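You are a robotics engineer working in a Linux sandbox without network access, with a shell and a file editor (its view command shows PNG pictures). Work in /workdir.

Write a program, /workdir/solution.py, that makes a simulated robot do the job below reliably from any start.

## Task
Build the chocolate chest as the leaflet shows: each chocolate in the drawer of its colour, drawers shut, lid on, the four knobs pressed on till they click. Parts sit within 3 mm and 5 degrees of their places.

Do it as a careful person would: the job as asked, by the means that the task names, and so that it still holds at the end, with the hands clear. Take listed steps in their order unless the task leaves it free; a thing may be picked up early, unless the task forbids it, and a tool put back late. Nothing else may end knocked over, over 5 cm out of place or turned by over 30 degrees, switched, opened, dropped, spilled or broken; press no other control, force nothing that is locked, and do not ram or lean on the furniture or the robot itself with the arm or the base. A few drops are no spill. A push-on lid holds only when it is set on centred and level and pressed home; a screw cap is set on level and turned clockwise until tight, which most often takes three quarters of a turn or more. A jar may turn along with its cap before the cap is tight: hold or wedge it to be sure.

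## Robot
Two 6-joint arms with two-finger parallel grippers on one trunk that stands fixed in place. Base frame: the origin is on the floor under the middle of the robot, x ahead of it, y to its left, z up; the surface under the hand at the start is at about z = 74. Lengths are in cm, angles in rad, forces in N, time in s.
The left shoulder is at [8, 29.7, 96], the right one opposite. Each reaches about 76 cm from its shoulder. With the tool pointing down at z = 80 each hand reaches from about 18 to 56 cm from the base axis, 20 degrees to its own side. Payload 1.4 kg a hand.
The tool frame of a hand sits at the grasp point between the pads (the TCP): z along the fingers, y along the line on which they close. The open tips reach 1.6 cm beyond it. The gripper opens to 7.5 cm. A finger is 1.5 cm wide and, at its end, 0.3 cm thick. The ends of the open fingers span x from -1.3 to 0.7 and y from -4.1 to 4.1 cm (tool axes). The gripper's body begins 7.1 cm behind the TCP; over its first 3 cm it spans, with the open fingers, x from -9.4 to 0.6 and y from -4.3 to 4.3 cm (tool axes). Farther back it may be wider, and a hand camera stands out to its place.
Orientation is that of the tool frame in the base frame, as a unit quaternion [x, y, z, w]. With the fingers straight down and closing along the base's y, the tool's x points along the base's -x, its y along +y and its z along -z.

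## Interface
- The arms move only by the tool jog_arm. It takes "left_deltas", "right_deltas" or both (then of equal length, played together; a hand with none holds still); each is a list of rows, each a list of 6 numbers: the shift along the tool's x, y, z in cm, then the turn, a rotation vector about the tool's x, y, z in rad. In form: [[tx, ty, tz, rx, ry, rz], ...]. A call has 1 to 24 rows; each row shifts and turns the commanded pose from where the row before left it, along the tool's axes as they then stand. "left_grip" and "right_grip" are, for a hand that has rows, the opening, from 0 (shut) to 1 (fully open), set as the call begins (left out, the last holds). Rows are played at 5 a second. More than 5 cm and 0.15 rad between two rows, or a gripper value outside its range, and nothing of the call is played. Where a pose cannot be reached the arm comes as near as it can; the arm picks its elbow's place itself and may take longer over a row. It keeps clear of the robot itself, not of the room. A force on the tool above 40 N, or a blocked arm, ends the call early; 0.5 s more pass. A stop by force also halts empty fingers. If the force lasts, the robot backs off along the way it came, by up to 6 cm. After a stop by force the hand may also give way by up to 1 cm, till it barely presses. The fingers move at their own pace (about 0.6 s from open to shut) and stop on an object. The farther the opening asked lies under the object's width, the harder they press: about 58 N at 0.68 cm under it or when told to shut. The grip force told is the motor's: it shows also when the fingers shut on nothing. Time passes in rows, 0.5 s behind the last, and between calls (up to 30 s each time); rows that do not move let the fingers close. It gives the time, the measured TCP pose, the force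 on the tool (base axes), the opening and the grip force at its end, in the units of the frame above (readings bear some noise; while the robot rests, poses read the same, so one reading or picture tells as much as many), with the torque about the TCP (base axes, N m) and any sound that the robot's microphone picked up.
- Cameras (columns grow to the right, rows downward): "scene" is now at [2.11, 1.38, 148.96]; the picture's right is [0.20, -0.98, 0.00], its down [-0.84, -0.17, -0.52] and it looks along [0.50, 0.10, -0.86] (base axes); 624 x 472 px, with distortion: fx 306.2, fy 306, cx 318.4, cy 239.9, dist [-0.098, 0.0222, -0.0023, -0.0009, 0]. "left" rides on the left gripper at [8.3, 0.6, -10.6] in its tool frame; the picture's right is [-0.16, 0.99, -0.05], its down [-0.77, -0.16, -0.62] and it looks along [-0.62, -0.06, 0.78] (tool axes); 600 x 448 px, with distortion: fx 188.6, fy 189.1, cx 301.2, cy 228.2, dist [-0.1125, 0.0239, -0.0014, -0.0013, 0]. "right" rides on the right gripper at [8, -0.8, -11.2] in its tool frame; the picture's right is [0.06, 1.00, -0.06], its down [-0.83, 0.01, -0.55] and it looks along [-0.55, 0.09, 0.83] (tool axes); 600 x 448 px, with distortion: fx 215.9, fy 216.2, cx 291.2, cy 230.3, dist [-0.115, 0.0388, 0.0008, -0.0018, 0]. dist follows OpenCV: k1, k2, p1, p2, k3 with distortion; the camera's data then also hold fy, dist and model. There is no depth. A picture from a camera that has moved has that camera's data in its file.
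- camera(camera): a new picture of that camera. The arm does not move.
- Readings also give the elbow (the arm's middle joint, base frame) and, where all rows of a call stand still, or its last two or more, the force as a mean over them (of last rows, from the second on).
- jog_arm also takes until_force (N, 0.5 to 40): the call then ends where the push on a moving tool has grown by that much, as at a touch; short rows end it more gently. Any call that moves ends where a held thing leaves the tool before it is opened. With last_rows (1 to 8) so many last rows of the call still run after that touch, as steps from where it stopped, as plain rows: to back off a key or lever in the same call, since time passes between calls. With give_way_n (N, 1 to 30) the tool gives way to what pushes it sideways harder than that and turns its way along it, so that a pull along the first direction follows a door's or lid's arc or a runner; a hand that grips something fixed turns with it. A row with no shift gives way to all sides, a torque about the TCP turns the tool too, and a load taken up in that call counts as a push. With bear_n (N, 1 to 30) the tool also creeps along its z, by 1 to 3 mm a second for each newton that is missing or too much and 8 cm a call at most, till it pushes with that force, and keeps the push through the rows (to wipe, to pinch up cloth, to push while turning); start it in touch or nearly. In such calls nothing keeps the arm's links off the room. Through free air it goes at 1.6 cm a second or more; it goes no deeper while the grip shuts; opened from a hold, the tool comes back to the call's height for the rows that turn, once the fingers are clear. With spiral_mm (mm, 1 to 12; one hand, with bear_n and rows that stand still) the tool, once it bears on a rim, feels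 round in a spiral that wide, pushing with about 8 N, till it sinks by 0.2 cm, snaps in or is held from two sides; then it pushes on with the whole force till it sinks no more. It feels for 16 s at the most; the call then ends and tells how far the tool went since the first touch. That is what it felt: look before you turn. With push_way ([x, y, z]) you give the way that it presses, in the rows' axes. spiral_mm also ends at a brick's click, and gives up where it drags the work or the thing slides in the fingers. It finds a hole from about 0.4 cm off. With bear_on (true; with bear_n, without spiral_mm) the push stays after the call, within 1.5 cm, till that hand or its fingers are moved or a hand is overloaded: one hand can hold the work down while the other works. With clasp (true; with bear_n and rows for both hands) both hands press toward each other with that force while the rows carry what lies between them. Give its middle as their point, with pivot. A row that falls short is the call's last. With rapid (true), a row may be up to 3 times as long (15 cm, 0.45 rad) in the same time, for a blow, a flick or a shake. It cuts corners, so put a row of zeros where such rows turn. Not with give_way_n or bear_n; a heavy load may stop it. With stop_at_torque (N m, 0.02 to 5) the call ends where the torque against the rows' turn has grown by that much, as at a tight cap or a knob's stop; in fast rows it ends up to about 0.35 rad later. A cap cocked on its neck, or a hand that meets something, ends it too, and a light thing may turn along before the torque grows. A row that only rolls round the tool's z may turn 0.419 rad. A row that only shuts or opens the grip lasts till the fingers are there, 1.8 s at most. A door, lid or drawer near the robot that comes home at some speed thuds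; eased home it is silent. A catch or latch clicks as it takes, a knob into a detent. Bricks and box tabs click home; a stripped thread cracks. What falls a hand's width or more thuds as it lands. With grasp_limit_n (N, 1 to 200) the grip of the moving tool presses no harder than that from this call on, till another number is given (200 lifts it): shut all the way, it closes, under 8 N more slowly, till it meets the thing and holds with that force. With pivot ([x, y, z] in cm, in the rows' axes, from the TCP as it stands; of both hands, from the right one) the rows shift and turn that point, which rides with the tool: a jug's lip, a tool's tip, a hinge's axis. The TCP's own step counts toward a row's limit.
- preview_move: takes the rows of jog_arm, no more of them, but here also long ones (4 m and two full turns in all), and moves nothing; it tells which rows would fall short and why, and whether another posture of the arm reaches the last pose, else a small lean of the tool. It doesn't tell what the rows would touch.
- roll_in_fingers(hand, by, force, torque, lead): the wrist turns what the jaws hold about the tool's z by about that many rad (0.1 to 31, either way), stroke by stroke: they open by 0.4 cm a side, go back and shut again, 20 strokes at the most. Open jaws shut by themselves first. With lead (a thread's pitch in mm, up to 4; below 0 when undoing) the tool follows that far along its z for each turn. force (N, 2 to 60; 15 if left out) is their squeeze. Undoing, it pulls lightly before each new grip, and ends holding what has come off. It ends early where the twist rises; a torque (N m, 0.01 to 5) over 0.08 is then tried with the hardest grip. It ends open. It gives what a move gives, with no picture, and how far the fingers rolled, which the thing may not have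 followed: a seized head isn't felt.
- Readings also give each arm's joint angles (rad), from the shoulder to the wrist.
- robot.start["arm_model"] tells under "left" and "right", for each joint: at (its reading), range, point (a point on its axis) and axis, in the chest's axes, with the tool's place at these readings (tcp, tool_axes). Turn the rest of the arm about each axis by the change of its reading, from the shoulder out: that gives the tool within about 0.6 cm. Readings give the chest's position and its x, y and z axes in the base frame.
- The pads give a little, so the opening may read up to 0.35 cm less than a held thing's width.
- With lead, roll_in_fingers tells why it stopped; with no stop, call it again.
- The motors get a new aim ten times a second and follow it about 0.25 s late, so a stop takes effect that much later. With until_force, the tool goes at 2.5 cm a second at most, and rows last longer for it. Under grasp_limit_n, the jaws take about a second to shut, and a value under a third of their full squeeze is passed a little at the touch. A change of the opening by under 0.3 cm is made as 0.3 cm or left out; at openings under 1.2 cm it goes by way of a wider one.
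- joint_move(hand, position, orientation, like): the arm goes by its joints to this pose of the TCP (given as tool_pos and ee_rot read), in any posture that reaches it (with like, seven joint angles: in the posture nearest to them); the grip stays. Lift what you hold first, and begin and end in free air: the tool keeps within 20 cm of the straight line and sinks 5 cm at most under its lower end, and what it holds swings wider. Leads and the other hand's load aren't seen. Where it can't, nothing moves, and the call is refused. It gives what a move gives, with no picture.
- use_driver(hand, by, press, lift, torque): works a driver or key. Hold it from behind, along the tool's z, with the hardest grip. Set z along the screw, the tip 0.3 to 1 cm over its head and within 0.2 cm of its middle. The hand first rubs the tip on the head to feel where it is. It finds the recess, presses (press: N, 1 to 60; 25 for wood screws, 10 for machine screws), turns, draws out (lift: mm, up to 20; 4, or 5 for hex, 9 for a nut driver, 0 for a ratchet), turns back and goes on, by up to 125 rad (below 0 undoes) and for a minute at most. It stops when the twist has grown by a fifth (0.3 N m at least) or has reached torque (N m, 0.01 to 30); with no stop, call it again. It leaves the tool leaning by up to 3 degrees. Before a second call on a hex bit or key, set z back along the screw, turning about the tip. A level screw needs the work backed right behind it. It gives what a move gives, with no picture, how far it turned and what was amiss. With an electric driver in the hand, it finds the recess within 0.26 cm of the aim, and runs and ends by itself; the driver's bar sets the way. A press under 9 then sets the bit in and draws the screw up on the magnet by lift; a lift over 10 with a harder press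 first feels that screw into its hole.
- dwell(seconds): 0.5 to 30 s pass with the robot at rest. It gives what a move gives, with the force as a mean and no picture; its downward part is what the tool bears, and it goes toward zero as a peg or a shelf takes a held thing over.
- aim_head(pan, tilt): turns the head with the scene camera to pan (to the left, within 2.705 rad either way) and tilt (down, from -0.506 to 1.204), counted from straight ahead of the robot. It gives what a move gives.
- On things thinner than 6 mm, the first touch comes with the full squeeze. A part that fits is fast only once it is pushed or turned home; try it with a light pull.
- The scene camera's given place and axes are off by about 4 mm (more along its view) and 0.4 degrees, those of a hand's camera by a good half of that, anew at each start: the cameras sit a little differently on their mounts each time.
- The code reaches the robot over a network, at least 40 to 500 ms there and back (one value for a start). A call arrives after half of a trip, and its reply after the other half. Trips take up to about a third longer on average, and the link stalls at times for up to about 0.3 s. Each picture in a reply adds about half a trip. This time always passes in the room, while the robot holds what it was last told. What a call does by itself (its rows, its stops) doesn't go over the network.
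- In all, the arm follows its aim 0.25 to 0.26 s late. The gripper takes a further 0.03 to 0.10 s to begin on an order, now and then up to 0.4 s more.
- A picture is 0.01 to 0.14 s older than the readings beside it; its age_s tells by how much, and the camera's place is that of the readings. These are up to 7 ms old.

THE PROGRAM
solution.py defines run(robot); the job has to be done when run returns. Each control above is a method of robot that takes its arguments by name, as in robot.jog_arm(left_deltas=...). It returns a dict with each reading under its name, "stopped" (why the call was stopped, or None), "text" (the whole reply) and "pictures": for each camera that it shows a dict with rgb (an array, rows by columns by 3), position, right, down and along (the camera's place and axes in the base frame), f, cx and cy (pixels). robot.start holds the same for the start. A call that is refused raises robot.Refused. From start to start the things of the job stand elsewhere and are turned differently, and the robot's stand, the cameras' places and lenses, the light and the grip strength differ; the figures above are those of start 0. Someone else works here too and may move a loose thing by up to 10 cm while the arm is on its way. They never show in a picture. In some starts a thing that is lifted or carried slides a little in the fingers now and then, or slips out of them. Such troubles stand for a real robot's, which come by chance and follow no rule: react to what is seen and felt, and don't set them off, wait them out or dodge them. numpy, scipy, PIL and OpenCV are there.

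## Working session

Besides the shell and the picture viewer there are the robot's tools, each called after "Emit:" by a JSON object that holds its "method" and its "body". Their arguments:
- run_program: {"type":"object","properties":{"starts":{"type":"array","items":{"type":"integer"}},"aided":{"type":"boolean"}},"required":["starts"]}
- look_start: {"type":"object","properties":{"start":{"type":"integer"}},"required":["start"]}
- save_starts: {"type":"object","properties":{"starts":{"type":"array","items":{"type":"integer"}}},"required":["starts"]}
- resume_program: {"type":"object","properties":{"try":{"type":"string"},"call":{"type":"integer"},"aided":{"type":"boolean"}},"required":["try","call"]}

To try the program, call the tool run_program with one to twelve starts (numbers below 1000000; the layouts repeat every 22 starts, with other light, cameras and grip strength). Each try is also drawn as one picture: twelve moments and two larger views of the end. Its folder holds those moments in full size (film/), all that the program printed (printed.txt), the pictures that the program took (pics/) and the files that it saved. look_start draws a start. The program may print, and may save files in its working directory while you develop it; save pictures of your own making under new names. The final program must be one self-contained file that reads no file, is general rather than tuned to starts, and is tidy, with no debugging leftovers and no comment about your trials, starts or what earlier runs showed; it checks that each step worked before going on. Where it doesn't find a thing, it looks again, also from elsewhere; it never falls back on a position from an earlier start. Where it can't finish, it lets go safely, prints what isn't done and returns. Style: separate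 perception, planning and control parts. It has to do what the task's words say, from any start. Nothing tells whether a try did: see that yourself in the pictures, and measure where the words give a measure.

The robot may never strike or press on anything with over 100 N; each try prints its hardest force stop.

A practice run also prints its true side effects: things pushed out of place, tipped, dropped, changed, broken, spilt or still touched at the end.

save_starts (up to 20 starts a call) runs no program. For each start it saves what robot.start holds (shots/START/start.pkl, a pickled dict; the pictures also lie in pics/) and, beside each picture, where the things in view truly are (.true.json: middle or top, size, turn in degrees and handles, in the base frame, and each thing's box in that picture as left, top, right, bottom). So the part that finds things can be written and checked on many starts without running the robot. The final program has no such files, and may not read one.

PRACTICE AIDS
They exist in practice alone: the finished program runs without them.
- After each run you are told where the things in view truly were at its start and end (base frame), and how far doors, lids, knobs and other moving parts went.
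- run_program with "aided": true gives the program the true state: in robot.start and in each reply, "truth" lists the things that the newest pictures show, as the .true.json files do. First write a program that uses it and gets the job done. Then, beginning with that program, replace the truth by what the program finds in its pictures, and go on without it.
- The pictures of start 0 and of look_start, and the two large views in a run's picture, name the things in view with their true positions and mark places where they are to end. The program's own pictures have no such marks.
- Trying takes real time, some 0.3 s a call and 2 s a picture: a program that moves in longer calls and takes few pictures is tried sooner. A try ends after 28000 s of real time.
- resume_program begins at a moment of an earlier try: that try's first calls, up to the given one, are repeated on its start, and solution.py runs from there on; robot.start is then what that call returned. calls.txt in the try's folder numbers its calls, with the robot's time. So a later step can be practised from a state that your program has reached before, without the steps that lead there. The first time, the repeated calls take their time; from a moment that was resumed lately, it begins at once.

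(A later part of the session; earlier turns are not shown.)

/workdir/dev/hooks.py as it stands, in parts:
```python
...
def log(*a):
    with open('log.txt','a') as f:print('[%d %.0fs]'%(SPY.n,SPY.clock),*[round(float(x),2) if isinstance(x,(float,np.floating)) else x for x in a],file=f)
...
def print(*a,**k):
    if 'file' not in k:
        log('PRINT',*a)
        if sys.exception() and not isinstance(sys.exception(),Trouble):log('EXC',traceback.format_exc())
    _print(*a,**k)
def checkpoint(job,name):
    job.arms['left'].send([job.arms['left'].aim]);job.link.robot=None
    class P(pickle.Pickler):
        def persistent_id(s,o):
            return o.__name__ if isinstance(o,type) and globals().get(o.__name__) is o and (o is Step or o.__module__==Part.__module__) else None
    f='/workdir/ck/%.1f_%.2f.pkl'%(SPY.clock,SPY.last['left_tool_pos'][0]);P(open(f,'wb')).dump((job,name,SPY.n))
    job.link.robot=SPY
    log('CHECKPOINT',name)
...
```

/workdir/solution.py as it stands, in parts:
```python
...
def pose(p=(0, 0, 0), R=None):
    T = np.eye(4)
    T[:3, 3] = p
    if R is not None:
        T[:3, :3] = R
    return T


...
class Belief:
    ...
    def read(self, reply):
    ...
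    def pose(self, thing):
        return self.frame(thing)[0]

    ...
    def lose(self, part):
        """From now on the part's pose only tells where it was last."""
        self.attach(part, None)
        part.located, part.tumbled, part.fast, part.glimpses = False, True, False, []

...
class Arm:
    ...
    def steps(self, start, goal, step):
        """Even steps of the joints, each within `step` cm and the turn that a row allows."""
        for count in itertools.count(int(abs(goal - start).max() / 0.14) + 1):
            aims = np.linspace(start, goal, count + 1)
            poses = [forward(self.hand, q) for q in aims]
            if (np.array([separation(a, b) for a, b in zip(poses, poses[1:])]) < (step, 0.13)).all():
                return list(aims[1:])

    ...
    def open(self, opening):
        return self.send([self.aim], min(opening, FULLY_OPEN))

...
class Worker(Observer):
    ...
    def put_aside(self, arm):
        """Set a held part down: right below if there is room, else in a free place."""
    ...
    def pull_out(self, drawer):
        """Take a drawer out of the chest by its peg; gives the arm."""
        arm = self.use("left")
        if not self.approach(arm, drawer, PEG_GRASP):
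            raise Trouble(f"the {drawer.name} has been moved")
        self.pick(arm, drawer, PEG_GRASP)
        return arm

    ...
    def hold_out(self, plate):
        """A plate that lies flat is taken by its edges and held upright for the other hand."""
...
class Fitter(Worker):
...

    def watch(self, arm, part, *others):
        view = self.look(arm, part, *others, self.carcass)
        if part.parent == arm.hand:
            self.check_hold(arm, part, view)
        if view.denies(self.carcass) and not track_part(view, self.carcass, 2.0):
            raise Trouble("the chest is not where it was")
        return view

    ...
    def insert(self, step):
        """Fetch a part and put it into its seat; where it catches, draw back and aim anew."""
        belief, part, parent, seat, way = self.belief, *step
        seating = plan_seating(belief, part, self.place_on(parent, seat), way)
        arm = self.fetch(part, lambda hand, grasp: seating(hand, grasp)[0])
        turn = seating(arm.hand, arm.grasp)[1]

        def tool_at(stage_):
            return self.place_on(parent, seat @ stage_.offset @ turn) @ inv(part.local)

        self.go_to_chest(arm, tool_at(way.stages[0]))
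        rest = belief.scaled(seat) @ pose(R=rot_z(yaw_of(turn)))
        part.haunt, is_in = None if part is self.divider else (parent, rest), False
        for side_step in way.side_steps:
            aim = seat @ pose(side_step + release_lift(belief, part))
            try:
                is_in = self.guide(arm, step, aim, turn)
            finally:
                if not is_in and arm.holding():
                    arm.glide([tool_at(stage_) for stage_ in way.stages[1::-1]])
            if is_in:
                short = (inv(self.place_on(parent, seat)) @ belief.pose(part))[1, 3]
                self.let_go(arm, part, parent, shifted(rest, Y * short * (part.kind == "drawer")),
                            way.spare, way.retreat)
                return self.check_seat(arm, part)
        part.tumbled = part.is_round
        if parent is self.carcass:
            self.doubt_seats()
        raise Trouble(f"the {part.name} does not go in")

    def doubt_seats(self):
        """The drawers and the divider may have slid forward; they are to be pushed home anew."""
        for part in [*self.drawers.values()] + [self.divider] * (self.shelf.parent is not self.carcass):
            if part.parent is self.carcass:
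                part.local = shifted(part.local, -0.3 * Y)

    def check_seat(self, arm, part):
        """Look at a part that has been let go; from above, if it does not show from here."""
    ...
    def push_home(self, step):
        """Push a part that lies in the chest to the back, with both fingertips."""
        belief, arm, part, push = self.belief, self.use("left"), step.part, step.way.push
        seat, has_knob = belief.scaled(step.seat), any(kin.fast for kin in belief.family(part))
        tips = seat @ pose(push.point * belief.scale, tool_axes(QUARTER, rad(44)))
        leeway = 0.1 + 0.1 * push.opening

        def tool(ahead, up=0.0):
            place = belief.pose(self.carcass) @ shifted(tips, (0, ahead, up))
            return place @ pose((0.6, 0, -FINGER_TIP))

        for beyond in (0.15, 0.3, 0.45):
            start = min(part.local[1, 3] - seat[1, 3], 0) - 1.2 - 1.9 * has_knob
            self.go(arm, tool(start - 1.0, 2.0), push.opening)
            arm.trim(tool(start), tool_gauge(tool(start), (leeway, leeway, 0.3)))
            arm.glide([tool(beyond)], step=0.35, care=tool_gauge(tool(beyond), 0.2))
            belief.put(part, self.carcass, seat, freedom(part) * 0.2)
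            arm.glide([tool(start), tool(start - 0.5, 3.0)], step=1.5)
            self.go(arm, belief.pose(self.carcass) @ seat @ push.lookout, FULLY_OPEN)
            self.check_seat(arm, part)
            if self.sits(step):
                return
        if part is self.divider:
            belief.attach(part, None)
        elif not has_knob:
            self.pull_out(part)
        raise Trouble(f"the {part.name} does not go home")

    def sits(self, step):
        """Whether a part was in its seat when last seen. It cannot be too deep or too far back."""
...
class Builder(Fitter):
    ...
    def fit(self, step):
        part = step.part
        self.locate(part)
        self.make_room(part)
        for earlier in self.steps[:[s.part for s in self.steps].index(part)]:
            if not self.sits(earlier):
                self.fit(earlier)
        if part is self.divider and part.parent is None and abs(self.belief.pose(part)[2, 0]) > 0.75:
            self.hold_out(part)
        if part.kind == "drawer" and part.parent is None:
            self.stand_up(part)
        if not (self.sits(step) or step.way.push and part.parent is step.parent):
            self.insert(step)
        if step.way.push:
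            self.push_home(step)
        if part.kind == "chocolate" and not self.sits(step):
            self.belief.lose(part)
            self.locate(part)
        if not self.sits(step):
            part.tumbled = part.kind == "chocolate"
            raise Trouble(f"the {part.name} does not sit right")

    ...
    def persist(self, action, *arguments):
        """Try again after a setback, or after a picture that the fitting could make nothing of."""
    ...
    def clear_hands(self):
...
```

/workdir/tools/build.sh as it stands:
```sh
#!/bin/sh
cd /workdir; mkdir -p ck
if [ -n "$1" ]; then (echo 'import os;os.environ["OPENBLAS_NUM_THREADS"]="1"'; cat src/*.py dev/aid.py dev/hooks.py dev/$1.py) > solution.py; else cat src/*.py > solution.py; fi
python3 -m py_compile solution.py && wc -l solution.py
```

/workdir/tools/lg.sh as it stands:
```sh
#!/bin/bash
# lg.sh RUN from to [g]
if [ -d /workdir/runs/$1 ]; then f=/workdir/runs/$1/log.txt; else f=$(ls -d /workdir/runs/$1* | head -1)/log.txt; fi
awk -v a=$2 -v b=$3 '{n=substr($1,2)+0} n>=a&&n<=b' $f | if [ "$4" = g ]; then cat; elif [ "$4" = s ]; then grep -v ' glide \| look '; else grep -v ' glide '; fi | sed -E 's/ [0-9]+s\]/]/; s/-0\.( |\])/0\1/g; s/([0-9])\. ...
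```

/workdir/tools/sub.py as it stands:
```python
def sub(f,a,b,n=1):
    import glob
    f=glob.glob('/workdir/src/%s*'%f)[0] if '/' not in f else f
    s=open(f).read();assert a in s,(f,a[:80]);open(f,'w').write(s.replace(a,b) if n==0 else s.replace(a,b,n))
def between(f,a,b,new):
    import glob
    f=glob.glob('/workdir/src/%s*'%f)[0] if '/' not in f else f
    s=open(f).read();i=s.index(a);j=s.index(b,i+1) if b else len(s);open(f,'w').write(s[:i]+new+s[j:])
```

```bash
cd /workdir && python3 - <<'E'
exec(open('tools/sub.py').read())
sub('l_','''        """Push a part that lies in the chest to the back, with both fingertips."""
''','''        """Push a part that lies in the chest to the back, with both fingertips.

        Beside a drawer the divider cannot be measured; the shelf, which rests on it, will tell.
        """
''')
sub('l_','''            self.check_seat(arm, part)
            if self.sits(step):
''','''            if part is self.divider and self.drawers_in():
                self.watch(arm, self.carcass)
            else:
                self.check_seat(arm, part)
            if self.sits(step):
''')
sub('l_','''    def watch(self, arm, part, *others):
''','''    def drawers_in(self):
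        return [drawer for drawer in self.drawers.values() if drawer.parent is self.carcass]

    def watch(self, arm, part, *others):
''')
sub('l_','''        for part in [*self.drawers.values()] + [self.divider] * (self.shelf.parent is not self.carcass):
''','''        for part in self.drawers_in() + [self.divider] * (self.shelf.parent is not self.carcass):
''')
sub('m_','''        if part is self.divider and part.parent is None and abs(self.belief.pose(part)[2, 0]) > 0.75:
            self.hold_out(part)
''','''        if part is self.divider and part.parent is None:
            for drawer in self.drawers_in():
                self.put_aside(self.pull_out(drawer))
            if abs(self.belief.pose(part)[2, 0]) > 0.75:
                self.hold_out(part)
''')
E
cat > dev/x21.py <<'E'
def experiment(job,name):
    job.persist(job.prepare)
    try:
        for n,step in list(enumerate(job.steps))[:4]:
            if n in (2,3):job.doubt_seats();log('DOUBT')
            job.persist(job.fit,step);checkpoint(job,str(n))
        print('PUSHES OK')
        job.belief.lose(job.divider);log('LOSE')
        job.persist(job.fit,job.steps[2])
        print('DONE')
    except Trouble as t:print(t)
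    job.clear_hands()
TRIES=3
E
cp solution.py /workdir/final_108.py; tools/build.sh x21
(for i in $(seq 1 600); do echo "$(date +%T) $(free -m | awk '/Mem/{print $3,$7}') $(ps -eo rss,cmd --sort=-rss | sed -n 2p | cut -c1-10)"; sleep 30; done > /tmp/mem.log 2>&1 &) ; echo started
```

```text
3503 solution.py
started
```

Emit:
{"method": "run_program", "body": {"starts": [521,1109,1110,1111,1112,1113], "aided": true}}

```text
start 521: the program ran to its end; ended at 906 s after 426 calls; force stops 0; side effects: none; picture: runs/109_start521/film.png
truly, at the start (base frame, cm): chest carcass middle [44.9, 6.1, 78.5], turned 135.0 degrees; gold divider middle [66.3, 35.9, 76.4], turned -15.0 degrees; white shelf insert middle [39.0, 29.5, 76.0], turned -161.0 degrees; gold bow lid middle [36.7, -31.0, 75.7], turned 134.0 degrees; green paper drawer middle [48.7, 18.8, 75.7], turned 72.0 degrees; green foil chocolate middle [64.4, -2.6, 75.3], turned 23.0 degrees; purple paper drawer middle [59.3, 11.3, 75.7], turned -98.0 degrees; purple foil chocolate middle [46.7, -16.2, 75.3], turned -10.0 degrees; red paper drawer middle [52.4, 26.6, 75.7], turned 77.0 degrees; red foil chocolate middle [38.8, -22.9, 75.3], turned 109.0 degrees; blue paper drawer middle [60.8, 25.2, 75.7], turned -115.0 degrees; blue foil chocolate middle [43.6, -22.3, 75.3], turned -178.0 degrees; gold drawer knob middle [37.2, -4.6, 75.1], turned -76.0 degrees; gold drawer knob middle [44.6, -7.9, 75.1], turned 42.0 degrees; gold drawer knob middle [60.4, 1.3, 75.1], turned -138.0 degrees; gold drawer knob middle [56.7, -7.7, 75.1], turned 18.0 degrees
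truly, at the end (base frame, cm): chest carcass middle [44.0, 4.8, 78.5], turned -122.0 degrees; gold divider middle [44.1, 4.7, 76.6], turned -122.0 degrees; white shelf insert middle [39.0, 29.5, 76.0], turned -161.0 degrees; gold bow lid middle [36.7, -31.0, 75.7], turned 134.0 degrees; green paper drawer middle [45.3, 7.5, 76.5], turned -121.0 degrees; green foil chocolate middle [64.4, -2.6, 75.3], turned 23.0 degrees; purple paper drawer middle [42.1, 2.5, 76.5], turned -124.0 degrees; purple foil chocolate middle [42.3, 2.4, 76.3], turned 20.0 degrees; red paper drawer middle [52.4, 26.6, 75.7], turned 77.0 degrees; red foil chocolate middle [38.8, -22.9, 75.3], turned 109.0 degrees; blue paper drawer middle [60.8, 25.2, 75.7], turned -115.0 degrees; blue foil chocolate middle [43.6, -22.3, 75.3], turned -178.0 degrees; gold drawer knob middle [37.2, -4.6, 75.1], turned -76.0 degrees; gold drawer knob middle [44.6, -7.9, 75.1], turned 42.0 degrees; gold drawer knob middle [60.4, 1.3, 75.1], turned -138.0 degrees; gold drawer knob middle [56.7, -7.7, 75.1], turned 18.0 degrees
PUSHES OK
Setback: the fingers have missed the divider.
Setback: the fingers have missed the divider.
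Setback: the fingers have missed the divider.
too many setbacks in one step
cpu 226 calls 426

start 1109: the program ran to its end; ended at 1374 s after 632 calls; force stops 0; side effects: none; picture: runs/109_start1109/film.png
truly, at the start (base frame, cm): chest carcass middle [24.2, 38.6, 77.1], turned -24.0 degrees; gold divider middle [44.4, 60.2, 75.2], turned 12.0 degrees; white shelf insert middle [24.0, 56.2, 74.7], turned -59.0 degrees; gold bow lid middle [46.9, -6.6, 74.5], turned -84.0 degrees; green paper drawer middle [49.2, 51.7, 74.5], turned -105.0 degrees; green foil chocolate middle [49.6, 10.6, 74.0], turned -150.0 degrees; purple paper drawer middle [40.1, 34.9, 74.5], turned 84.0 degrees; purple foil chocolate middle [36.7, 17.4, 74.0], turned 30.0 degrees; red paper drawer middle [36.8, 46.2, 74.5], turned -82.0 degrees; red foil chocolate middle [60.5, 8.9, 74.0], turned 27.0 degrees; blue paper drawer middle [47.4, 40.1, 74.5], turned 106.0 degrees; blue foil chocolate middle [28.9, 7.5, 74.0], turned -121.0 degrees; gold drawer knob middle [55.0, -4.7, 73.9], turned 157.0 degrees; gold drawer knob middle [31.0, 23.0, 73.9], turned 49.0 degrees; gold drawer knob middle [46.6, 27.1, 73.9], turned 67.0 degrees; gold drawer knob middle [44.8, -17.6, 73.9], turned 66.0 degrees
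truly, at the end (base frame, cm): chest carcass middle [42.6, -1.3, 77.1], turned -132.0 degrees; gold divider middle [42.7, -1.4, 75.4], turned -132.0 degrees; white shelf insert middle [24.0, 56.2, 74.7], turned -59.0 degrees; gold bow lid middle [54.9, 21.1, 74.5], turned -60.0 degrees; green paper drawer middle [24.6, 39.0, 74.5], turned 0.0 degrees; green foil chocolate middle [49.6, 10.6, 74.0], turned -150.0 degrees; purple paper drawer middle [35.0, 33.2, 74.5], turned -30.0 degrees; purple foil chocolate middle [35.2, 33.5, 74.3], turned -159.0 degrees; red paper drawer middle [36.8, 46.2, 74.5], turned -82.0 degrees; red foil chocolate middle [60.5, 8.9, 74.0], turned 27.0 degrees; blue paper drawer middle [47.4, 40.1, 74.5], turned 106.0 degrees; blue foil chocolate middle [28.9, 7.5, 74.0], turned -121.0 degrees; gold drawer knob middle [55.0, -4.7, 73.9], turned 157.0 degrees; gold drawer knob middle [31.0, 23.0, 73.9], turned 49.0 degrees; gold drawer knob middle [46.6, 27.1, 73.9], turned 67.0 degrees; gold drawer knob middle [44.8, -17.6, 73.9], turned 66.0 degrees
PUSHES OK
Setback: there is no way to grasp the divider.
Setback: there is no way to grasp the divider.
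Setback: there is no way to grasp the divider.
too many setbacks in one step
cpu 379 calls 632

start 1110: the program ran to its end; ended at 873 s after 530 calls; force stops 0; side effects: none; picture: runs/109_start1110/film.png
truly, at the start (base frame, cm): chest carcass middle [57.0, 9.8, 78.2], turned 129.0 degrees; gold divider middle [52.1, 54.7, 75.9], turned 5.0 degrees; white shelf insert middle [42.2, 55.9, 75.5], turned 37.0 degrees; gold bow lid middle [51.9, -12.9, 75.2], turned -80.0 degrees; blue paper drawer middle [57.8, 35.1, 75.2], turned 62.0 degrees; blue foil chocolate middle [31.6, -3.9, 74.7], turned -35.0 degrees; green paper drawer middle [37.8, 41.3, 75.2], turned 115.0 degrees; green foil chocolate middle [70.2, -1.1, 74.7], turned -95.0 degrees; purple paper drawer middle [62.8, 26.6, 75.2], turned -92.0 degrees; purple foil chocolate middle [45.4, 6.5, 74.7], turned 160.0 degrees; red paper drawer middle [49.5, 25.0, 75.2], turned -90.0 degrees; red foil chocolate middle [60.0, -8.8, 74.7], turned 101.0 degrees; gold drawer knob middle [32.1, -7.8, 74.5], turned 1.0 degrees; gold drawer knob middle [34.8, 28.6, 74.5], turned -85.0 degrees; gold drawer knob middle [33.2, 23.1, 74.5], turned 38.0 degrees; gold drawer knob middle [60.3, -25.1, 74.5], turned -59.0 degrees
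truly, at the end (base frame, cm): chest carcass middle [44.3, 3.1, 78.2], turned -125.0 degrees; gold divider middle [44.5, 2.9, 76.2], turned -126.0 degrees; white shelf insert middle [42.2, 55.9, 75.5], turned 37.0 degrees; gold bow lid middle [40.6, -19.3, 75.2], turned 180.0 degrees; blue paper drawer middle [46.0, 5.9, 76.1], turned -124.0 degrees; blue foil chocolate middle [31.6, -3.9, 74.7], turned -35.0 degrees; green paper drawer middle [42.2, 0.5, 76.1], turned -127.0 degrees; green foil chocolate middle [42.5, 0.5, 75.9], turned -20.0 degrees; purple paper drawer middle [62.8, 26.6, 75.2], turned -92.0 degrees; purple foil chocolate middle [26.7, 16.7, 74.7], turned -171.0 degrees; red paper drawer middle [49.5, 25.0, 75.2], turned -90.0 degrees; red foil chocolate middle [60.0, -8.8, 74.7], turned 101.0 degrees; gold drawer knob middle [32.1, -7.8, 74.5], turned 1.0 degrees; gold drawer knob middle [34.8, 28.6, 74.5], turned -85.0 degrees; gold drawer knob middle [33.2, 23.1, 74.5], turned 38.0 degrees; gold drawer knob middle [60.3, -25.1, 74.5], turned -59.0 degrees
PUSHES OK
Setback: the fingers have missed the divider.
Setback: the fingers have missed the divider.
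Setback: the fingers have missed the divider.
too many setbacks in one step
cpu 124 calls 530

start 1111: the program ran to its end; ended at 968 s after 526 calls; force stops 0; side effects: none; picture: runs/109_start1111/film.png
truly, at the start (base frame, cm): chest carcass middle [39.1, 16.7, 79.4], turned -106.0 degrees; gold divider middle [62.3, 39.9, 77.2], turned -5.0 degrees; white shelf insert middle [44.6, 44.3, 76.7], turned -111.0 degrees; gold bow lid middle [54.8, -27.4, 76.4], turned -129.0 degrees; blue paper drawer middle [57.3, 31.9, 76.4], turned 102.0 degrees; blue foil chocolate middle [36.0, -5.8, 75.9], turned 46.0 degrees; green paper drawer middle [54.6, 19.3, 76.4], turned 92.0 degrees; green foil chocolate middle [44.4, -5.9, 75.9], turned 88.0 degrees; purple paper drawer middle [64.9, 17.9, 76.4], turned -110.0 degrees; purple foil chocolate middle [61.5, -1.2, 75.9], turned 45.0 degrees; red paper drawer middle [42.2, 29.6, 76.4], turned -92.0 degrees; red foil chocolate middle [51.2, 12.1, 75.9], turned 105.0 degrees; gold drawer knob middle [56.0, -6.9, 75.7], turned -114.0 degrees; gold drawer knob middle [48.5, 7.8, 75.7], turned -151.0 degrees; gold drawer knob middle [49.1, -6.9, 75.7], turned -47.0 degrees; gold drawer knob middle [65.9, -11.7, 75.7], turned -130.0 degrees
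truly, at the end (base frame, cm): chest carcass middle [42.1, -2.5, 79.4], turned -131.0 degrees; gold divider middle [42.3, -2.7, 77.4], turned -131.0 degrees; white shelf insert middle [44.6, 44.3, 76.7], turned -111.0 degrees; gold bow lid middle [54.8, -27.4, 76.4], turned -129.0 degrees; blue paper drawer middle [44.1, 0.1, 77.3], turned -129.0 degrees; blue foil chocolate middle [48.2, -16.3, 75.9], turned 43.0 degrees; green paper drawer middle [39.8, -4.8, 77.3], turned -132.0 degrees; green foil chocolate middle [40.1, -5.1, 77.1], turned 89.0 degrees; purple paper drawer middle [64.9, 17.9, 76.4], turned -110.0 degrees; purple foil chocolate middle [61.5, -1.2, 75.9], turned 45.0 degrees; red paper drawer middle [42.2, 29.6, 76.4], turned -92.0 degrees; red foil chocolate middle [51.2, 12.1, 75.9], turned 105.0 degrees; gold drawer knob middle [56.0, -6.9, 75.7], turned -114.0 degrees; gold drawer knob middle [48.5, 7.8, 75.7], turned -151.0 degrees; gold drawer knob middle [65.9, -11.7, 75.7], turned -130.0 degrees
Setback: the green chocolate has slipped out.
PUSHES OK
Setback: there is no way to grasp the divider.
Setback: the fingers have missed the divider.
Setback: the fingers have missed the divider.
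too many setbacks in one step
cpu 141 calls 526

start 1112: the program ran to its end; ended at 852 s after 444 calls; force stops 0; side effects: none; picture: runs/109_start1112/film.png
truly, at the start (base frame, cm): chest carcass middle [45.9, 18.0, 77.9], turned -79.0 degrees; gold divider middle [47.8, 52.2, 75.9], turned 13.0 degrees; white shelf insert middle [19.8, 42.4, 75.5], turned 16.0 degrees; gold bow lid middle [54.0, -20.9, 75.2], turned 70.0 degrees; green paper drawer middle [38.1, 41.6, 75.3], turned -111.0 degrees; green foil chocolate middle [56.3, -4.5, 74.8], turned 55.0 degrees; purple paper drawer middle [63.5, 24.9, 75.3], turned -90.0 degrees; purple foil chocolate middle [60.4, 4.6, 74.8], turned 91.0 degrees; red paper drawer middle [55.4, 42.4, 75.3], turned -89.0 degrees; red foil chocolate middle [61.7, 8.5, 74.8], turned -103.0 degrees; blue paper drawer middle [45.1, 34.3, 75.3], turned -79.0 degrees; blue foil chocolate middle [58.8, 35.3, 74.8], turned 129.0 degrees; gold drawer knob middle [47.4, 0.1, 74.6], turned -150.0 degrees; gold drawer knob middle [60.4, 16.7, 74.6], turned 100.0 degrees; gold drawer knob middle [37.7, 17.8, 74.6], turned -138.0 degrees; gold drawer knob middle [51.7, 5.8, 74.6], turned -77.0 degrees
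truly, at the end (base frame, cm): chest carcass middle [41.8, -2.5, 77.9], turned -132.0 degrees; gold divider middle [42.0, -2.7, 76.1], turned -132.0 degrees; white shelf insert middle [19.8, 42.4, 75.5], turned 16.0 degrees; gold bow lid middle [54.0, -20.9, 75.2], turned 70.0 degrees; green paper drawer middle [43.5, -0.2, 76.0], turned -131.0 degrees; green foil chocolate middle [56.3, -4.5, 74.8], turned 55.0 degrees; purple paper drawer middle [39.7, -4.5, 76.0], turned -133.0 degrees; purple foil chocolate middle [40.0, -4.7, 75.8], turned 128.0 degrees; red paper drawer middle [55.4, 42.4, 75.3], turned -89.0 degrees; red foil chocolate middle [61.7, 8.5, 74.8], turned -103.0 degrees; blue paper drawer middle [45.1, 34.3, 75.3], turned -79.0 degrees; blue foil chocolate middle [58.8, 35.3, 74.8], turned 129.0 degrees; gold drawer knob middle [30.1, 13.7, 74.6], turned -117.0 degrees; gold drawer knob middle [60.4, 16.7, 74.6], turned 100.0 degrees; gold drawer knob middle [37.7, 17.8, 74.6], turned -138.0 degrees; gold drawer knob middle [51.7, 5.8, 74.6], turned -77.0 degrees
PUSHES OK
Setback: there is no way to grasp the divider.
Setback: there is no way to grasp the divider.
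Setback: the fingers have missed the divider.
too many setbacks in one step
cpu 195 calls 444

start 1113: the program ran to its end; ended at 1153 s after 461 calls; force stops 0; side effects: none; picture: runs/109_start1113/film.png
truly, at the start (base frame, cm): chest carcass middle [47.7, 22.9, 78.9], turned 129.0 degrees; gold divider middle [45.4, 59.7, 76.9], turned 8.0 degrees; white shelf insert middle [24.1, 56.6, 76.5], turned -38.0 degrees; gold bow lid middle [48.7, -15.7, 76.2], turned 174.0 degrees; blue paper drawer middle [40.9, 38.9, 76.2], turned 54.0 degrees; blue foil chocolate middle [35.8, 18.6, 75.8], turned -132.0 degrees; green paper drawer middle [46.7, 52.1, 76.2], turned -80.0 degrees; green foil chocolate middle [46.5, 12.2, 75.8], turned -47.0 degrees; purple paper drawer middle [28.3, 32.3, 76.2], turned 137.0 degrees; purple foil chocolate middle [59.6, -3.7, 75.8], turned -134.0 degrees; red paper drawer middle [52.6, 39.0, 76.2], turned -68.0 degrees; red foil chocolate middle [59.9, 15.0, 75.8], turned -102.0 degrees; gold drawer knob middle [50.9, 6.0, 75.6], turned 119.0 degrees; gold drawer knob middle [51.4, 9.5, 75.6], turned -38.0 degrees; gold drawer knob middle [48.1, -0.1, 75.6], turned 142.0 degrees; gold drawer knob middle [56.9, 34.0, 75.6], turned -147.0 degrees
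truly, at the end (base frame, cm): chest carcass middle [41.7, -2.8, 78.9], turned -132.0 degrees; gold divider middle [41.8, -2.9, 77.1], turned -133.0 degrees; white shelf insert middle [24.1, 56.6, 76.5], turned -38.0 degrees; gold bow lid middle [48.7, -15.7, 76.2], turned 174.0 degrees; blue paper drawer middle [43.5, -0.5, 77.0], turned -131.0 degrees; blue foil chocolate middle [35.8, 18.6, 75.8], turned -132.0 degrees; green paper drawer middle [39.5, -4.8, 77.0], turned -134.0 degrees; green foil chocolate middle [39.6, -4.9, 76.8], turned 22.0 degrees; purple paper drawer middle [28.3, 32.3, 76.2], turned 137.0 degrees; purple foil chocolate middle [59.6, -3.7, 75.8], turned -134.0 degrees; red paper drawer middle [52.6, 39.0, 76.2], turned -68.0 degrees; red foil chocolate middle [59.9, 15.0, 75.8], turned -102.0 degrees; gold drawer knob middle [50.9, 6.0, 75.6], turned 119.0 degrees; gold drawer knob middle [51.4, 9.5, 75.6], turned -38.0 degrees; gold drawer knob middle [27.8, 11.8, 75.6], turned 172.0 degrees; gold drawer knob middle [56.9, 34.0, 75.6], turned -147.0 degrees
PUSHES OK
Setback: the fingers have missed the divider.
Setback: the fingers have missed the divider.
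Setback: the fingers have missed the divider.
too many setbacks in one step
cpu 422 calls 461
```

```bash
cd /workdir && for s in 1110 1112 1109; do echo == $s; n=$(grep LOSE runs/109_start$s/log.txt | sed -E 's/^\[([0-9]+).*/\1/'); tools/lg.sh 109_start$s $n 9999 s | cut -c1-150 | head -36; done; sort -k2 -n /tmp/mem.log | tail -2
```

```text
== 1110
[474] CHECKPOINT 3
[474] PRINT PUSHES OK
[474] LOSE
[478] SURVEY missing ['divider'] wall [0.09 -1 0 65.01] off []
[479] SURVEY missing ['divider'] wall [0.09 -1 0 65.01] off []
[479] LOOKAT [45 2 75]
[483] FIND divider True 1.29 [44 2.2 0.9] 53 up [0 0 1] 001:1.87 1s true (0.9, -126.0, 0)
[483] LOOKAT [44 2 76]
[486] FIND divider True 1.54 [43.9 2.2 0.9] 54 up [0 0 1] askew:1.94 10s true (0.9, -126.0, 0)
[486] PICK divider left faces [0 -1.2 2.7] 42 0 at [43.9 2.2 0.9] 54 up [0 0 1]
[489] FIND divider True 1.07 [43.9 2.2 0.9] 54 up [0 0 1] askew:1.47 11s true (0.9, -126.0, 0)
[491] FIND divider False askew:1.47 7s true (0.9, -126.0, 0)
[495] PRINT Setback: the fingers have missed the divider.
[500] SURVEY missing [] wall [0.09 -1 0 65.01] off []
[500] PICK divider left faces [0 1.2 2.7] 30 0 at [43.9 2.2 0.9] 54 up [0 0 1]
[504] FIND divider True 1.29 [43.9 2.2 0.9] 54 up [0 0 1] askew:1.69 9s true (1.0, -125.0, 0)
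[506] FIND divider True 1.1 [43.9 2.3 1] 54 up [0 0 1] askew:1.5 10s true (1.0, -125.0, 0)
[511] PRINT Setback: the fingers have missed the divider.
[516] SURVEY missing [] wall [0.09 -1 0 65.01] off []
[516] PICK divider left faces [0 1.2 2.7] 20 0 at [43.9 2.2 1] 54 up [0 0 1]
[520] FIND divider True 1.11 [43.9 2.2 1] 54 up [0 0 1] askew:1.74 12s true (0.9, -126.0, 0)
[522] FIND divider True 1.02 [43.9 2.2 1] 54 up [0 0 1] askew:1.56 12s true (0.9, -126.0, 0)
[526] PRINT Setback: the fingers have missed the divider.
[526] PRINT too many setbacks in one step
== 1112
[372] CHECKPOINT 3
[372] PRINT PUSHES OK
[372] LOSE
[376] SURVEY missing ['divider'] wall [0.22 -0.98 0 57.64] off []
[377] SURVEY missing ['divider'] wall [0.22 -0.98 0 57.64] off []
[377] LOOKAT [43 -2 75]
[381] FIND divider True 1.41 [42 -2.7 5.6] -131 up [0.1 1 0.2] askew:1.92 11s true (4.1, -132.0, 0)
[381] LOOKAT [41 -2 80]
[384] FIND divider False askew:1.92 9s true (4.1, -132.0, 0)
[384] LOOKAT [42 -2 75]
[387] FIND divider True 1.6 [42 -2.7 5.4] -131 up [0 1 0.1] askew:1.79 001:1.62 12s true (3.8, -132.0, 0)
[387] LOOKAT [41 -2 80]
[390] FIND divider True 1.44 [42.3 -1.3 1.8] 47 up [0.5 0.3 0.8] askew:1.86 10s true (1.2, -132.0, 0)
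[390] PRINT Setback: there is no way to grasp the divider.
[394] SURVEY missing ['divider'] wall [0.22 -0.98 0 57.64] off []
[395] SURVEY missing ['divider'] wall [0.22 -0.98 0 57.64] off []
[395] LOOKAT [43 -2 75]
[399] FIND divider True 1.76 [42.2 -2.7 5.2] -132 up [0 1 0.2] askew:1.79 11s true (3.8, -132.0, 0)
[399] LOOKAT [41 -2 80]
[402] FIND divider False askew:1.79 10s true (3.8, -132.0, 0)
[402] LOOKAT [42 -1 75]
[405] FIND divider True 1.56 [42.2 -2.7 5.6] 47 up [0 -1 0.3] askew:1.82 11s true (4.2, -132.0, 0)
[405] LOOKAT [41 -2 80]
[408] FIND divider True 1.38 [43.1 -2.3 1.4] -134 up [-0.4 0.4 0.9] askew:1.6 11s true (0.8, -132.0, 0)
[408] PRINT Setback: there is no way to grasp the divider.
[412] SURVEY missing ['divider'] wall [0.22 -0.98 0 57.64] off []
[413] SURVEY missing ['divider'] wall [0.22 -0.98 0 57.64] off []
[413] LOOKAT [43 -2 75]
[417] FIND divider True 1.59 [41.7 -2.4 0.8] 47 up [0 0 1] askew:1.89 001:1.88 34s true (0.5, -132.0, 0)
[417] LOOKAT [42 -2 76]
[420] FIND divider True 1.3 [41.7 -2.3 0.8] 47 up [0 0 1] askew:1.7 10s true (0.6, -132.0, 0)
[423] PICK divider left faces [0 1.2 2.7] 30 0 at [41.7 -2.3 0.8] 47 up [0 0 1]
[429] FIND divider True 1.32 [41.7 -2.4 0.8] 47 up [0 0 1] askew:1.72 12s true (0.6, -132.0, 0)
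[431] FIND divider True 1.33 [41.7 -2.3 0.8] 47 up [0 0 1] askew:1.73 11s true (0.6, -132.0, 0)
[439] PRINT Setback: the fingers have missed the divider.
[439] PRINT too many setbacks in one step
== 1109
[459] CHECKPOINT 3
[459] PRINT PUSHES OK
[459] LOSE
[463] SURVEY missing ['divider'] wall [0.21 -0.98 0 64.67] off ['blue drawer 1.5 0']
[464] SURVEY missing ['divider'] wall [0.21 -0.98 0 64.67] off ['blue drawer 1.5 0']
[464] LOOKAT [42 -2 74]
[468] FIND divider True 1.63 [41.2 -1.8 5.5] 48 up [0 1 0.3] askew:1.82 12s true (4.4, -132.0, 0)
[468] LOOKAT [42 -3 79]
[471] FIND divider True 1.29 [41.2 -3.7 5.5] -127 up [-0.7 0.7 0.4] askew:1.56 9s true (5.5, -132.0, 0)
[480] PRINT Setback: there is no way to grasp the divider.
[484] SURVEY missing ['divider'] wall [0.21 -0.98 0 64.67] off []
[485] SURVEY missing ['divider'] wall [0.21 -0.98 0 64.67] off []
[485] LOOKAT [41 -4 74]
[489] FIND divider True 1.41 [42.8 -3.4 5.3] 48 up [0.1 -0.9 0.4] askew:1.6 001:1.5 11s true (4.3, -132.0, 0)
[489] LOOKAT [42 -2 79]
[492] FIND divider False askew:1.6 001:1.5 9s true (4.3, -132.0, 0)
[492] LOOKAT [72 -11 74]
[495] FIND divider False askew:1.6 001:1.5 35s true (4.3, -132.0, 0)
[495] LOOKAT [70 19 74]
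[502] FIND divider False askew:1.6 001:1.5 32s true (4.3, -132.0, 0)
[502] LOOKAT [70 21 74]
[504] FIND divider False askew:1.6 001:1.5 25s true (4.3, -132.0, 0)
[504] LOOKAT [70 21 74]
[506] FIND divider False askew:1.6 001:1.5 23s true (4.3, -132.0, 0)
[506] LOOKAT [69 23 74]
[508] FIND divider False askew:1.6 001:1.5 25s true (4.3, -132.0, 0)
[508] LOOKAT [55 10 74]
[510] FIND divider False askew:1.6 001:1.5 27s true (4.3, -132.0, 0)
[510] LOOKAT [55 35 74]
[513] FIND divider False askew:1.6 001:1.5 28s true (4.3, -132.0, 0)
[513] LOOKAT [50 55 74]
[516] FIND divider True 1.61 [55.9 69.4 0] 101 up [0 0 1] -100:1.63 001:1.57 28s true (72.1, -132.0, 0)
[516] LOOKAT [56 70 75]
[519] FIND divider True 1.48 [54.8 65.5 -0.2] 13 up [0 0 1] 001:1.84 9s true (67.9, -132.0, 0)
[519] PICK green drawer left peg [0 -4.45 1.45] 42 0 at [43.7 -0.1 0.7] -131 up [0 0 1]
[530] gap 0.35 of 0.37 52.6
21:07:21 1829 2154 339816 /ni
21:07:51 1840 2143 339956 /ni
```

```bash
cd /workdir && cat src/g_search.py
```

```text
# =============================================================================
# Perception 4: finding parts anywhere on the table, and reading the leaflet
# =============================================================================

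def resting(shape, R, scale):
    """The pose over the table's origin in which the shape, turned by R, just touches it."""
    middle = R @ shape.middle * scale
    lowest = (shape.skin @ R[2]).min() * scale if R[2, 2] < 0.9999 else 0
    return pose((-middle[0], -middle[1], -lowest), R)


def come_to_rest(belief, part, T):
    """The pose on the table into which a part settles when it is let go at T."""
    face = max([UPRIGHT, *TIPPED[part.kind], *(R @ rot_z(math.pi) for R in TIPPED[part.kind])],
               key=lambda R: R[2] @ T[2, :3])[2]
    up = T[:3, :3] @ face
    R = rot_exp(unit(np.cross(up, Z)) * math.acos(min(up[2], 1.0))) @ T[:3, :3]
    middle = apply(T, part.shape.middle * belief.scale)
    return shifted(resting(part.shape, R, belief.scale), (*middle[:2], belief.table))


def on_level(view, pixels, height):
    """Where the pixels' rays meet the level `height` above the table."""
    camera = view.camera()[0]
    rays = view.lens.rays(pixels) @ camera[:3, :3].T
    drop = view.belief.table + height - camera[2, 3]
    return camera[:3, 3] + rays * drop / np.minimum(rays[..., 2:], -1e-3)


def table_outline(view):
    """The corners of the green table top, as far as the view shows it."""
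    green = view.colour_map(COLOUR["table"], 1) * view.lens.valid[::2, ::2] > 0.6
    green = cv2.morphologyEx(green.astype("u1"), cv2.MORPH_OPEN, np.ones((3, 3), "u1"))
    brightness = view.hsv[::2, ::2, 2]
    green &= brightness > 0.55 * (brightness * green).sum() / (green.sum() + 1)
    _, labels, stats, _ = cv2.connectedComponentsWithStats(green)
    areas = stats[1:, cv2.CC_STAT_AREA]
    large = np.isin(labels, 1 + np.nonzero(areas > areas.sum() / 20)[0])
    spots = on_level(view, np.argwhere(large)[:, ::-1] * 2, 0)[:, :2]
    spots = np.vstack([spots[norm(spots - WORK_AREA.mean(axis=0), axis=1) < 70], WORK_AREA])
    return cv2.convexHull(spots.astype("f4"))


def side_wall(outline):
    """The plane, facing the robot, of the wall along the table's left edge."""
    edges = (outline - np.roll(outline, 1, axis=0))[:, 0]
    sideways = max((rot_z(yaw)[:, 1] for yaw in np.linspace(-0.45, 0.45, 91)),
                   key=lambda way: norm(edges, axis=1) @ np.exp(-(unit(edges) @ way[:2] / 0.04) ** 2))
    return np.append(-sideways, (outline @ sideways[:2]).max() - 1.0)


def inside(outline, points):
    """How far within a convex outline points lie."""
    sides = ConvexHull(outline[:, 0]).equations
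    return -(points[..., :2] @ sides[:, :2].T + sides[:, 2]).max(axis=-1)


def clutter(view, table):
    """Points of the table that are taken up by things that do not belong to the job."""
    spots = np.mgrid[20:75:1.5, -45:70:1.5, 0:1].T[0] + Z * view.belief.table
    pixels = view.lens.project(apply(inv(view.camera()[0]), spots))
    shown = view.stage(list(view.bodies().values())).cast(pixels.reshape(-1, 2))[1]
    taken = ((shown < 0).reshape(spots.shape[:2]) & (inside(table, spots) > 0)
             & (lookup(view.colour_map(COLOUR["table"]), pixels) < 0.2))
    return spots[cv2.morphologyEx(taken.astype("u1"), cv2.MORPH_OPEN, np.ones((3, 3), "u1")) > 0, :2]


def blobs(view, colour, placed, join=0):
    """The pixels of each patch of a colour that no known body accounts for."""
    known = np.zeros(view.image.shape[:2], "u1")
    for shape, T, scale in placed:
        for piece in shape.solids:
            if piece.colour == colour or piece.colour >= COLOUR["wood"]:
                corners = apply(T, piece.corners * scale)
                if (corners[:, 2] > NEAR).sum() > 2:
                    pixels = view.lens.project(corners[corners[:, 2] > NEAR])
                    cv2.fillConvexPoly(known, cv2.convexHull(pixels.round().astype("i4")), 1)
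    mask = (view.colour_map(colour) > 0.5) & view.lens.valid
    mask = (mask & (cv2.dilate(known, np.ones((3, 3), "u1")) == 0)).astype("u1")
    mask = cv2.morphologyEx(mask, cv2.MORPH_CLOSE if join > 0 else cv2.MORPH_OPEN,
                            np.ones((abs(join) + 1,) * 2, "u1"))
    count, labels, stats, _ = cv2.connectedComponentsWithStats(mask)
    pixels, labels = np.argwhere(mask)[:, ::-1], labels[mask > 0]
    return [pixels[labels == k] for k in range(1, count) if stats[k, cv2.CC_STAT_AREA] >= 6]


def match_shapes(view, shape, colour, others, poses, middle):
    """Slide the shape at each pose over the picture; gives overlaps and poses."""
    lens, back, scale = view.lens, inv(view.camera()[0]), view.belief.scale
    centre, depth = lens.project(apply(back, middle)), apply(back, middle)[2]
    corners = np.vstack([apply(back @ T, shape.boxes.reshape(-1, 3) * scale) for T in poses])
    if corners[:, 2].min() < NEAR:
        return []
    step = max(abs(lens.project(corners) - centre).max() / 13, 0.4)
    level = int(np.clip(math.log2(step) + 0.3, 0, 4))
    window, patch = (centre + np.mgrid[-n:n + 1, -n:n + 1].T * step for n in (27, 17))
    near = [b for b in others if may_hide((shape, back @ poses[0], 2 * scale), b)]
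    stage = view.stage(near or others[:1])
    distance, shown = (a.reshape(55, 55) for a in stage.cast(window.reshape(-1, 2))[:2])
    open_view = ((distance > depth) & lookup(lens.valid, window)).astype("f4")
    bare = open_view * (shown < 0)
    mat = bare * sample(view.colour_map(COLOUR["table"], level), window / 2 ** level)
    charts, found = {}, []

    def overlap(chart, mask):
        return cv2.matchTemplate(chart, mask.astype("f4"), cv2.TM_CCORR)

    for T in poses:
        model = view.stage([(shape, back @ T, scale)])
        colours = model.colours[model.cast(patch.reshape(-1, 2))[1]].reshape(35, 35)
        weights = np.where(colours == COLOUR["table"], 0, TELLING[colours])
        hits = 0
        for c in {colour, *np.unique(colours[weights > 0])}:
            if c not in charts:
                charts[c] = (sample(view.colour_map(c, level), window / 2 ** level) * open_view
                             * (stage.colours[shown] != c))
            hits = hits + overlap(charts[c], weights * (colours == c))
        body = (colours != COLOUR["table"]).astype("u1")
        rim = (cv2.dilate(body, np.ones((9, 9), "u1")) - body) * TELLING[colour]
        score = hits / (overlap(0.3 + 0.7 * open_view, weights) + overlap(charts[colour], rim) + 1)
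        score *= overlap(mat, rim) >= 0.25 * overlap(bare, rim) - 4
        _, best, _, place = cv2.minMaxLoc(score)
        spot = on_level(view, centre + (np.array(place) - 10) * step, middle[2] - view.belief.table)
        found.append((best, shifted(T, spot - middle)))
    return found


def sightings(view, part, shape, others, table):
    """Pixels where a patch of the part's colour and of a likely size lies over the table.

    Gold card runs together with brown tape, so a patch that is too long for it is cut up.
    """
    corners = shape.boxes[shape.colours == part.colour].reshape(-1, 3)
    size = np.prod(np.ptp(corners, axis=0).clip(1.5) * view.belief.scale) ** (1 / 3)
    join = {"carcass": 6, "lid": 6, "shelf": -3}.get(part.kind, 0)
    patches, is_gold_card = blobs(view, part.colour, others, join), part.kind in ("stand", "divider")
    while patches:
        patch = patches.pop()
        spot = on_level(view, patch.mean(axis=0), shape.middle[2])
        zoom = view.lens.f / apply(inv(view.camera()[0]), spot)[2]
        within, along = inside(table, spot), patch[:, np.ptp(patch, axis=0).argmax()]
        if within > -1 and 0.1 < len(patch) / (size * zoom) ** 2 < 6:
            yield patch.mean(axis=0)
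        if within > -25 and is_gold_card and np.ptp(along) > 2 * shape.radius * zoom:
            patches += np.array_split(patch[along.argsort()], 3)


def headings(part, R):
    """The turn R at all yaws in which the part looks different."""
    level = abs(R[2, 2]) > 0.99
    count = 24 if not level or part.kind == "carcass" else 1 if part.is_round else 12
    return [rot_z(k * math.pi / 12) @ R for k in range(count)]


def levels_under(view, pixel, others):
    """Heights of what a thing that is seen at a pixel may lie on: the table, or other parts."""
    pixels, camera = pixel + np.mgrid[-6:7:6, -6:7:6].reshape(2, -1).T, view.camera()[0]
    depth, shown, normals = view.stage(others).cast(pixels)
    heights = apply(camera, view.lens.rays(pixels) * depth[:, None])[:, 2] - view.belief.table
    return {0.0, *heights[(shown >= 0) & (normals @ camera[2, :3] > 0.99) & (heights < 12)].round(1)}


def sign_of_foot(view, part, T):
    """From -1 to 1: whether a round part at T (in the camera's frame) shows its foot, if it should.

    A knob has its dark socket there, and a chocolate is evenly lit.
    """
    angles = np.arange(12) * math.pi / 6
    rings = np.c_[np.cos(angles), np.sin(angles), 0 * angles] * np.c_[[0.1, 0.35, 0.62, 0.8]][..., None]
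    pixels = view.lens.project(apply(T, rings * part.shape.high[0] * view.belief.scale))
    light = np.log(sample(view.hsv, pixels)[..., 2] + 10)
    if part.kind == "knob":
        sign = ramp(np.median(light[2]) - light[0].min(), 0.1, 0.4)
    else:
        sign = ramp(light.std(), 0.12, 0.04)
    return (2 * sign - 1) * ramp(unit(T[:3, 3]) @ T[:3, 2], 0.3, 0.6)


Guess = namedtuple("Guess", "score merit pose askew")
FOOT_WEIGHT = {"knob": 0.3, "chocolate": 0.12}


def weigh(view, part, shape, others, T, overlap, askew):
    """Fit a shape from the pose T on. Unless askew, it keeps its height and its side up."""
    belief, back = view.belief, inv(view.camera()[0])
    doubt = [0.9, 0.9, 0.9, 0.18, 0.18, 0.18] if askew else [0.6, 0.6, 0.3, 0.01, 0.01, 0.12]
    loose = np.vstack([adjoint(back @ pose(apply(T, shape.middle))) * doubt, np.zeros(6)])
    spread = loose @ loose.T + np.diag([0] * 6 + [belief.cov[0, 0]])
    fit = Fit(view, (shape, back @ T, belief.scale), others, spread)
    found = inv(back) @ fit.placed()[1]
    if not askew:
        pixel = view.lens.project(apply(back, found[:3, 3]))
        found = pose(on_level(view, pixel, T[2, 3] - belief.table),
                     rot_z(yaw_of(found @ inv(T))) @ T[:3, :3])
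    hint = FOOT_WEIGHT[part.kind] * sign_of_foot(view, part, fit.placed()[1]) if part.is_round else 0
    return Guess(fit.merit + overlap / 2 + hint, fit.merit, found, askew)


def guesses(view, part, table, turns, spot=None):
    """Poses in which a view may show a part that lies in one of some ways, or (None) askew.

    With a spot, only the patches nearest to it are tried.
    """
    belief, scale, shape = view.belief, view.belief.scale, joined(view.belief.pieces(part))
    others = [body for thing, body in view.bodies().items() if thing not in belief.family(part)]
    groups = ([headings(part, R) for R in turns] if turns
              else Rotation.random(1200, random_state=0).as_matrix().reshape(4, -1, 3, 3))
    pixels, matches = list(sightings(view, part, shape, others, table)), []
    each, in_all = (24, 40) if part.is_round else (6, 8 * len(turns)) if turns else (15, 60)
    if spot is not None:
        expected = view.lens.project(apply(inv(view.camera()[0]), spot))
        pixels = sorted(pixels, key=lambda pixel: norm(pixel - expected))[:1 if part.located else 3]
    for pixel, group in itertools.product(pixels, groups):
        rise = np.mean([apply(resting(shape, R, scale), shape.middle * scale)[2] for R in group[:20]])
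        levels = levels_under(view, pixel, others) if turns else (0.5, 3.5, 7)
        for level in levels if part.tumbled else [0]:
            middle = on_level(view, pixel, level + rise)
            poses = [pose(middle - R @ shape.middle * scale, R) for R in group]
            found = match_shapes(view, shape, part.colour, others, poses, middle)
            matches += sorted(found, key=lambda match: -match[0])[:each]
    matches = sorted(matches, key=lambda match: -match[0])[:in_all]
    if part.located and matches and not turns:
        matches.append((matches[0][0], belief.pose(part)))
    least_overlap = 0.33 if view.name == "scene" and part.kind == "knob" else 0.45
    weighed = [weigh(view, part, shape, others, T, overlap, not turns)
               for overlap, T in matches if overlap > least_overlap]
    return [guess for guess in weighed if guess.merit
            and (spot is None or norm(guess.pose[:3, 3] - spot) < (12 if part.located else 30))]


def half_turns(belief, plate, T):
    """The four poses in which a plate takes up the same room as at T."""
    middle = pose(plate.shape.middle * belief.scale)
    return [T @ middle @ pose(R=R) @ inv(middle)
            for R in (UPRIGHT, rot_x(math.pi), rot_y(math.pi), rot_z(math.pi))]


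def adopt(view, part, guess):
    T, askew = guess.pose, guess.askew
    if part.kind == "divider":
        T = max(half_turns(view.belief, part, T), key=lambda U: U[2, 2])
        askew = askew or T[2, 2] > 0.5
    sigma = ANY_WAY * 0.6 if askew else ON_TABLE * 0.8
    view.belief.put(part, None, shifted(T, -Z * view.belief.table), sigma)
    part.facing = 0.0
    track_part(view, part, 0.0)


def find(view, part, table):
    """Search a view for a part that stands upright."""
    found = guesses(view, part, table, [UPRIGHT])
    if found:
        adopt(view, part, max(found, key=lambda guess: guess.score))


def is_alike(part, T, U):
    """Whether two poses of a part are about the same, as far as its outline tells."""
    _, along, up = np.sum(T[:3, :3] * U[:3, :3], axis=0)
    return (norm(apply(T, part.shape.middle) - apply(U, part.shape.middle)) < 1.2
            and (abs(up) if part.kind == "divider" else up) > 0.92
            and (part.is_round or abs(along) > 0.95))


def gap_to_others(belief, part, T, shrink=0.0):
    """The distance, up to 1 cm, from a part at T that is made smaller by `shrink` to the others."""
    scale = belief.scale * (1 - shrink / part.shape.radius)
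    body = part.shape, T @ pose(part.shape.middle * (belief.scale - scale)), scale
    return min(gap_between(body, (p.shape, belief.pose(p), belief.scale), 1.0)
               for p in belief.located() if p.root() is not part)


def make_out(view, part, table, spot=None):
    """Search a close view for a part that may lie in any way, near a spot or its known place.

    Plain ways get the preference, and so do those that the last views have shown, too.
    """
    def rank(guess):
        earlier = [max([1.3] + [old.score for old in olds if is_alike(part, old.pose, guess.pose)])
                   for olds in part.glimpses]
        plain = (0.1 if part.tumbled else 0.3) * (tilt_of(guess.pose) < 0.1) - 0.2 * guess.askew
        overlaps = gap_to_others(belief, part, guess.pose, 0.8) < -0.05
        far = max(0, norm(apply(guess.pose, part.shape.middle) - spot) - 5)
        return np.mean([guess.score, *earlier]) + plain - 0.4 * overlaps - 0.04 * far

    belief = view.belief
    if spot is None:
        spot = apply(belief.pose(part), part.shape.middle)
    found = guesses(view, part, table, [UPRIGHT, *TIPPED[part.kind]], spot)
    if part.tumbled and not part.is_round and all(guess.merit < 1.6 for guess in found):
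        found += [guess for guess in guesses(view, part, table, None, spot)
                  if guess.merit > 1.3 and gap_to_others(belief, part, guess.pose) < 0.8]
        if part.located and view.confirms(part):
            found.append(Guess(view.fits[part].merit + 0.4, 0, belief.pose(part), True))
    if found:
        best, part.glimpses = max(found, key=rank), [found, *part.glimpses[:4]]
        if not (part.located and view.confirms(part) and is_alike(part, belief.pose(part), best.pose)):
            adopt(view, part, best)
    return part.located and view.confirms(part)


def spot_in_drawer(view, part, drawer):
    """Where in an open drawer a patch like a small part stands out; None if nowhere."""
    placed, lens = view.bodies(), view.lens
    placed.pop(part, None)
    spots = np.mgrid[-2.2:2.3:0.2, -2.8:2.9:0.2, 1.7:2].reshape(3, -1).T
    points = apply(placed[drawer][1], spots * view.belief.scale)
    depth = view.stage(list(placed.values())).cast(lens.project(points))[0]
    seen = lens.sees(points) & (depth > points[:, 2])
    hsv = lookup(view.hsv, lens.project(points[seen]))
    vivid, choices = likeness(hsv, part.colour) * vividness(hsv), [(0.14, None)]
    for spot in spots[::3]:
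        apart = norm(spots[seen] - spot, axis=1) / part.shape.high[0]
        patch, rest = vivid[apart < 0.7], vivid[apart > 1.25]
        if len(patch) > 25 * part.shape.high[0] ** 2 and len(rest) > 120:
            choices.append((patch.mean() - np.percentile(rest, 80), spot))
    return max(choices, key=lambda choice: choice[0])[1]


def find_in_drawers(view, part):
    """Whether a small part is seen to have fallen into a drawer."""
    for drawer in view.belief.located():
        if part.is_round and drawer.kind == "drawer" and view.confirms(drawer.root()):
            spot = spot_in_drawer(view, part, drawer)
            if spot is not None:
                view.belief.put(part, drawer, pose(spot - part.shape.middle), ANY_WAY * 0.3)
                return True
    return False


# Where each bay's colour is printed, in cm to the right and up: the drawer in its panel, in that
# panel's list of parts, and its chocolate in the next panel's list.
LEAFLET_MARKS = ([(0, 0), (6.2, 5.4), (16.6, 5.4)], [(2.2, -1.0), (3.4, 5.4), (13.8, 5.4)],
                 [(-10.7, -7.6), (-4.1, -3.7), (6.3, -3.8)], [(-8.5, -8.5), (-6.9, -3.7), (3.5, -3.8)])


def read_leaflet(view):
    """How well each order of the colours over the bays fits the leaflet, from 0 to 1."""
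    back, density = inv(view.camera()[0]), 2.5
    across, up = np.meshgrid(np.arange(-42, 42, 1 / density), np.arange(0, 45, 1 / density))
    points = np.dstack([across, up, 0 * up])
    votes = dict.fromkeys(itertools.permutations(FLAVOURS), 0.0)
    for distance, yaw in itertools.product((70, 77, 84, 91), np.linspace(-0.4, 0.4, 9)):
        sheet = pose((distance, 15, view.belief.table), rot_z(yaw) @ rot_y(0.4) @ np.c_[-Y, Z, -X])
        flat = sample(view.image, view.lens.project(apply(back @ sheet, points)))
        hsv = to_hsv(flat / cv2.medianBlur(flat.clip(1, 255).astype("u1"), 25) * 160)
        bays = [{} for _ in BAYS]
        for flavour in FLAVOURS:
            chart = cv2.dilate(cv2.blur(likeness(hsv, COLOUR[flavour]), (3, 3)), None) + 0.05
            for bay, marks in zip(bays, LEAFLET_MARKS):
                bay[flavour] = np.prod([np.roll(chart, (-round(y * density), -round(x * density)),
                                                (0, 1)) for x, y in marks], axis=0)
        for a, b, c, d in votes:
            upper_row = cv2.dilate(bays[2][c] * bays[3][d], None, iterations=3)
            fit = float((bays[0][a] * bays[1][b] * upper_row).max()) ** (1 / 12)
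            votes[a, b, c, d] = max(votes[a, b, c, d], fit)
    return votes
```

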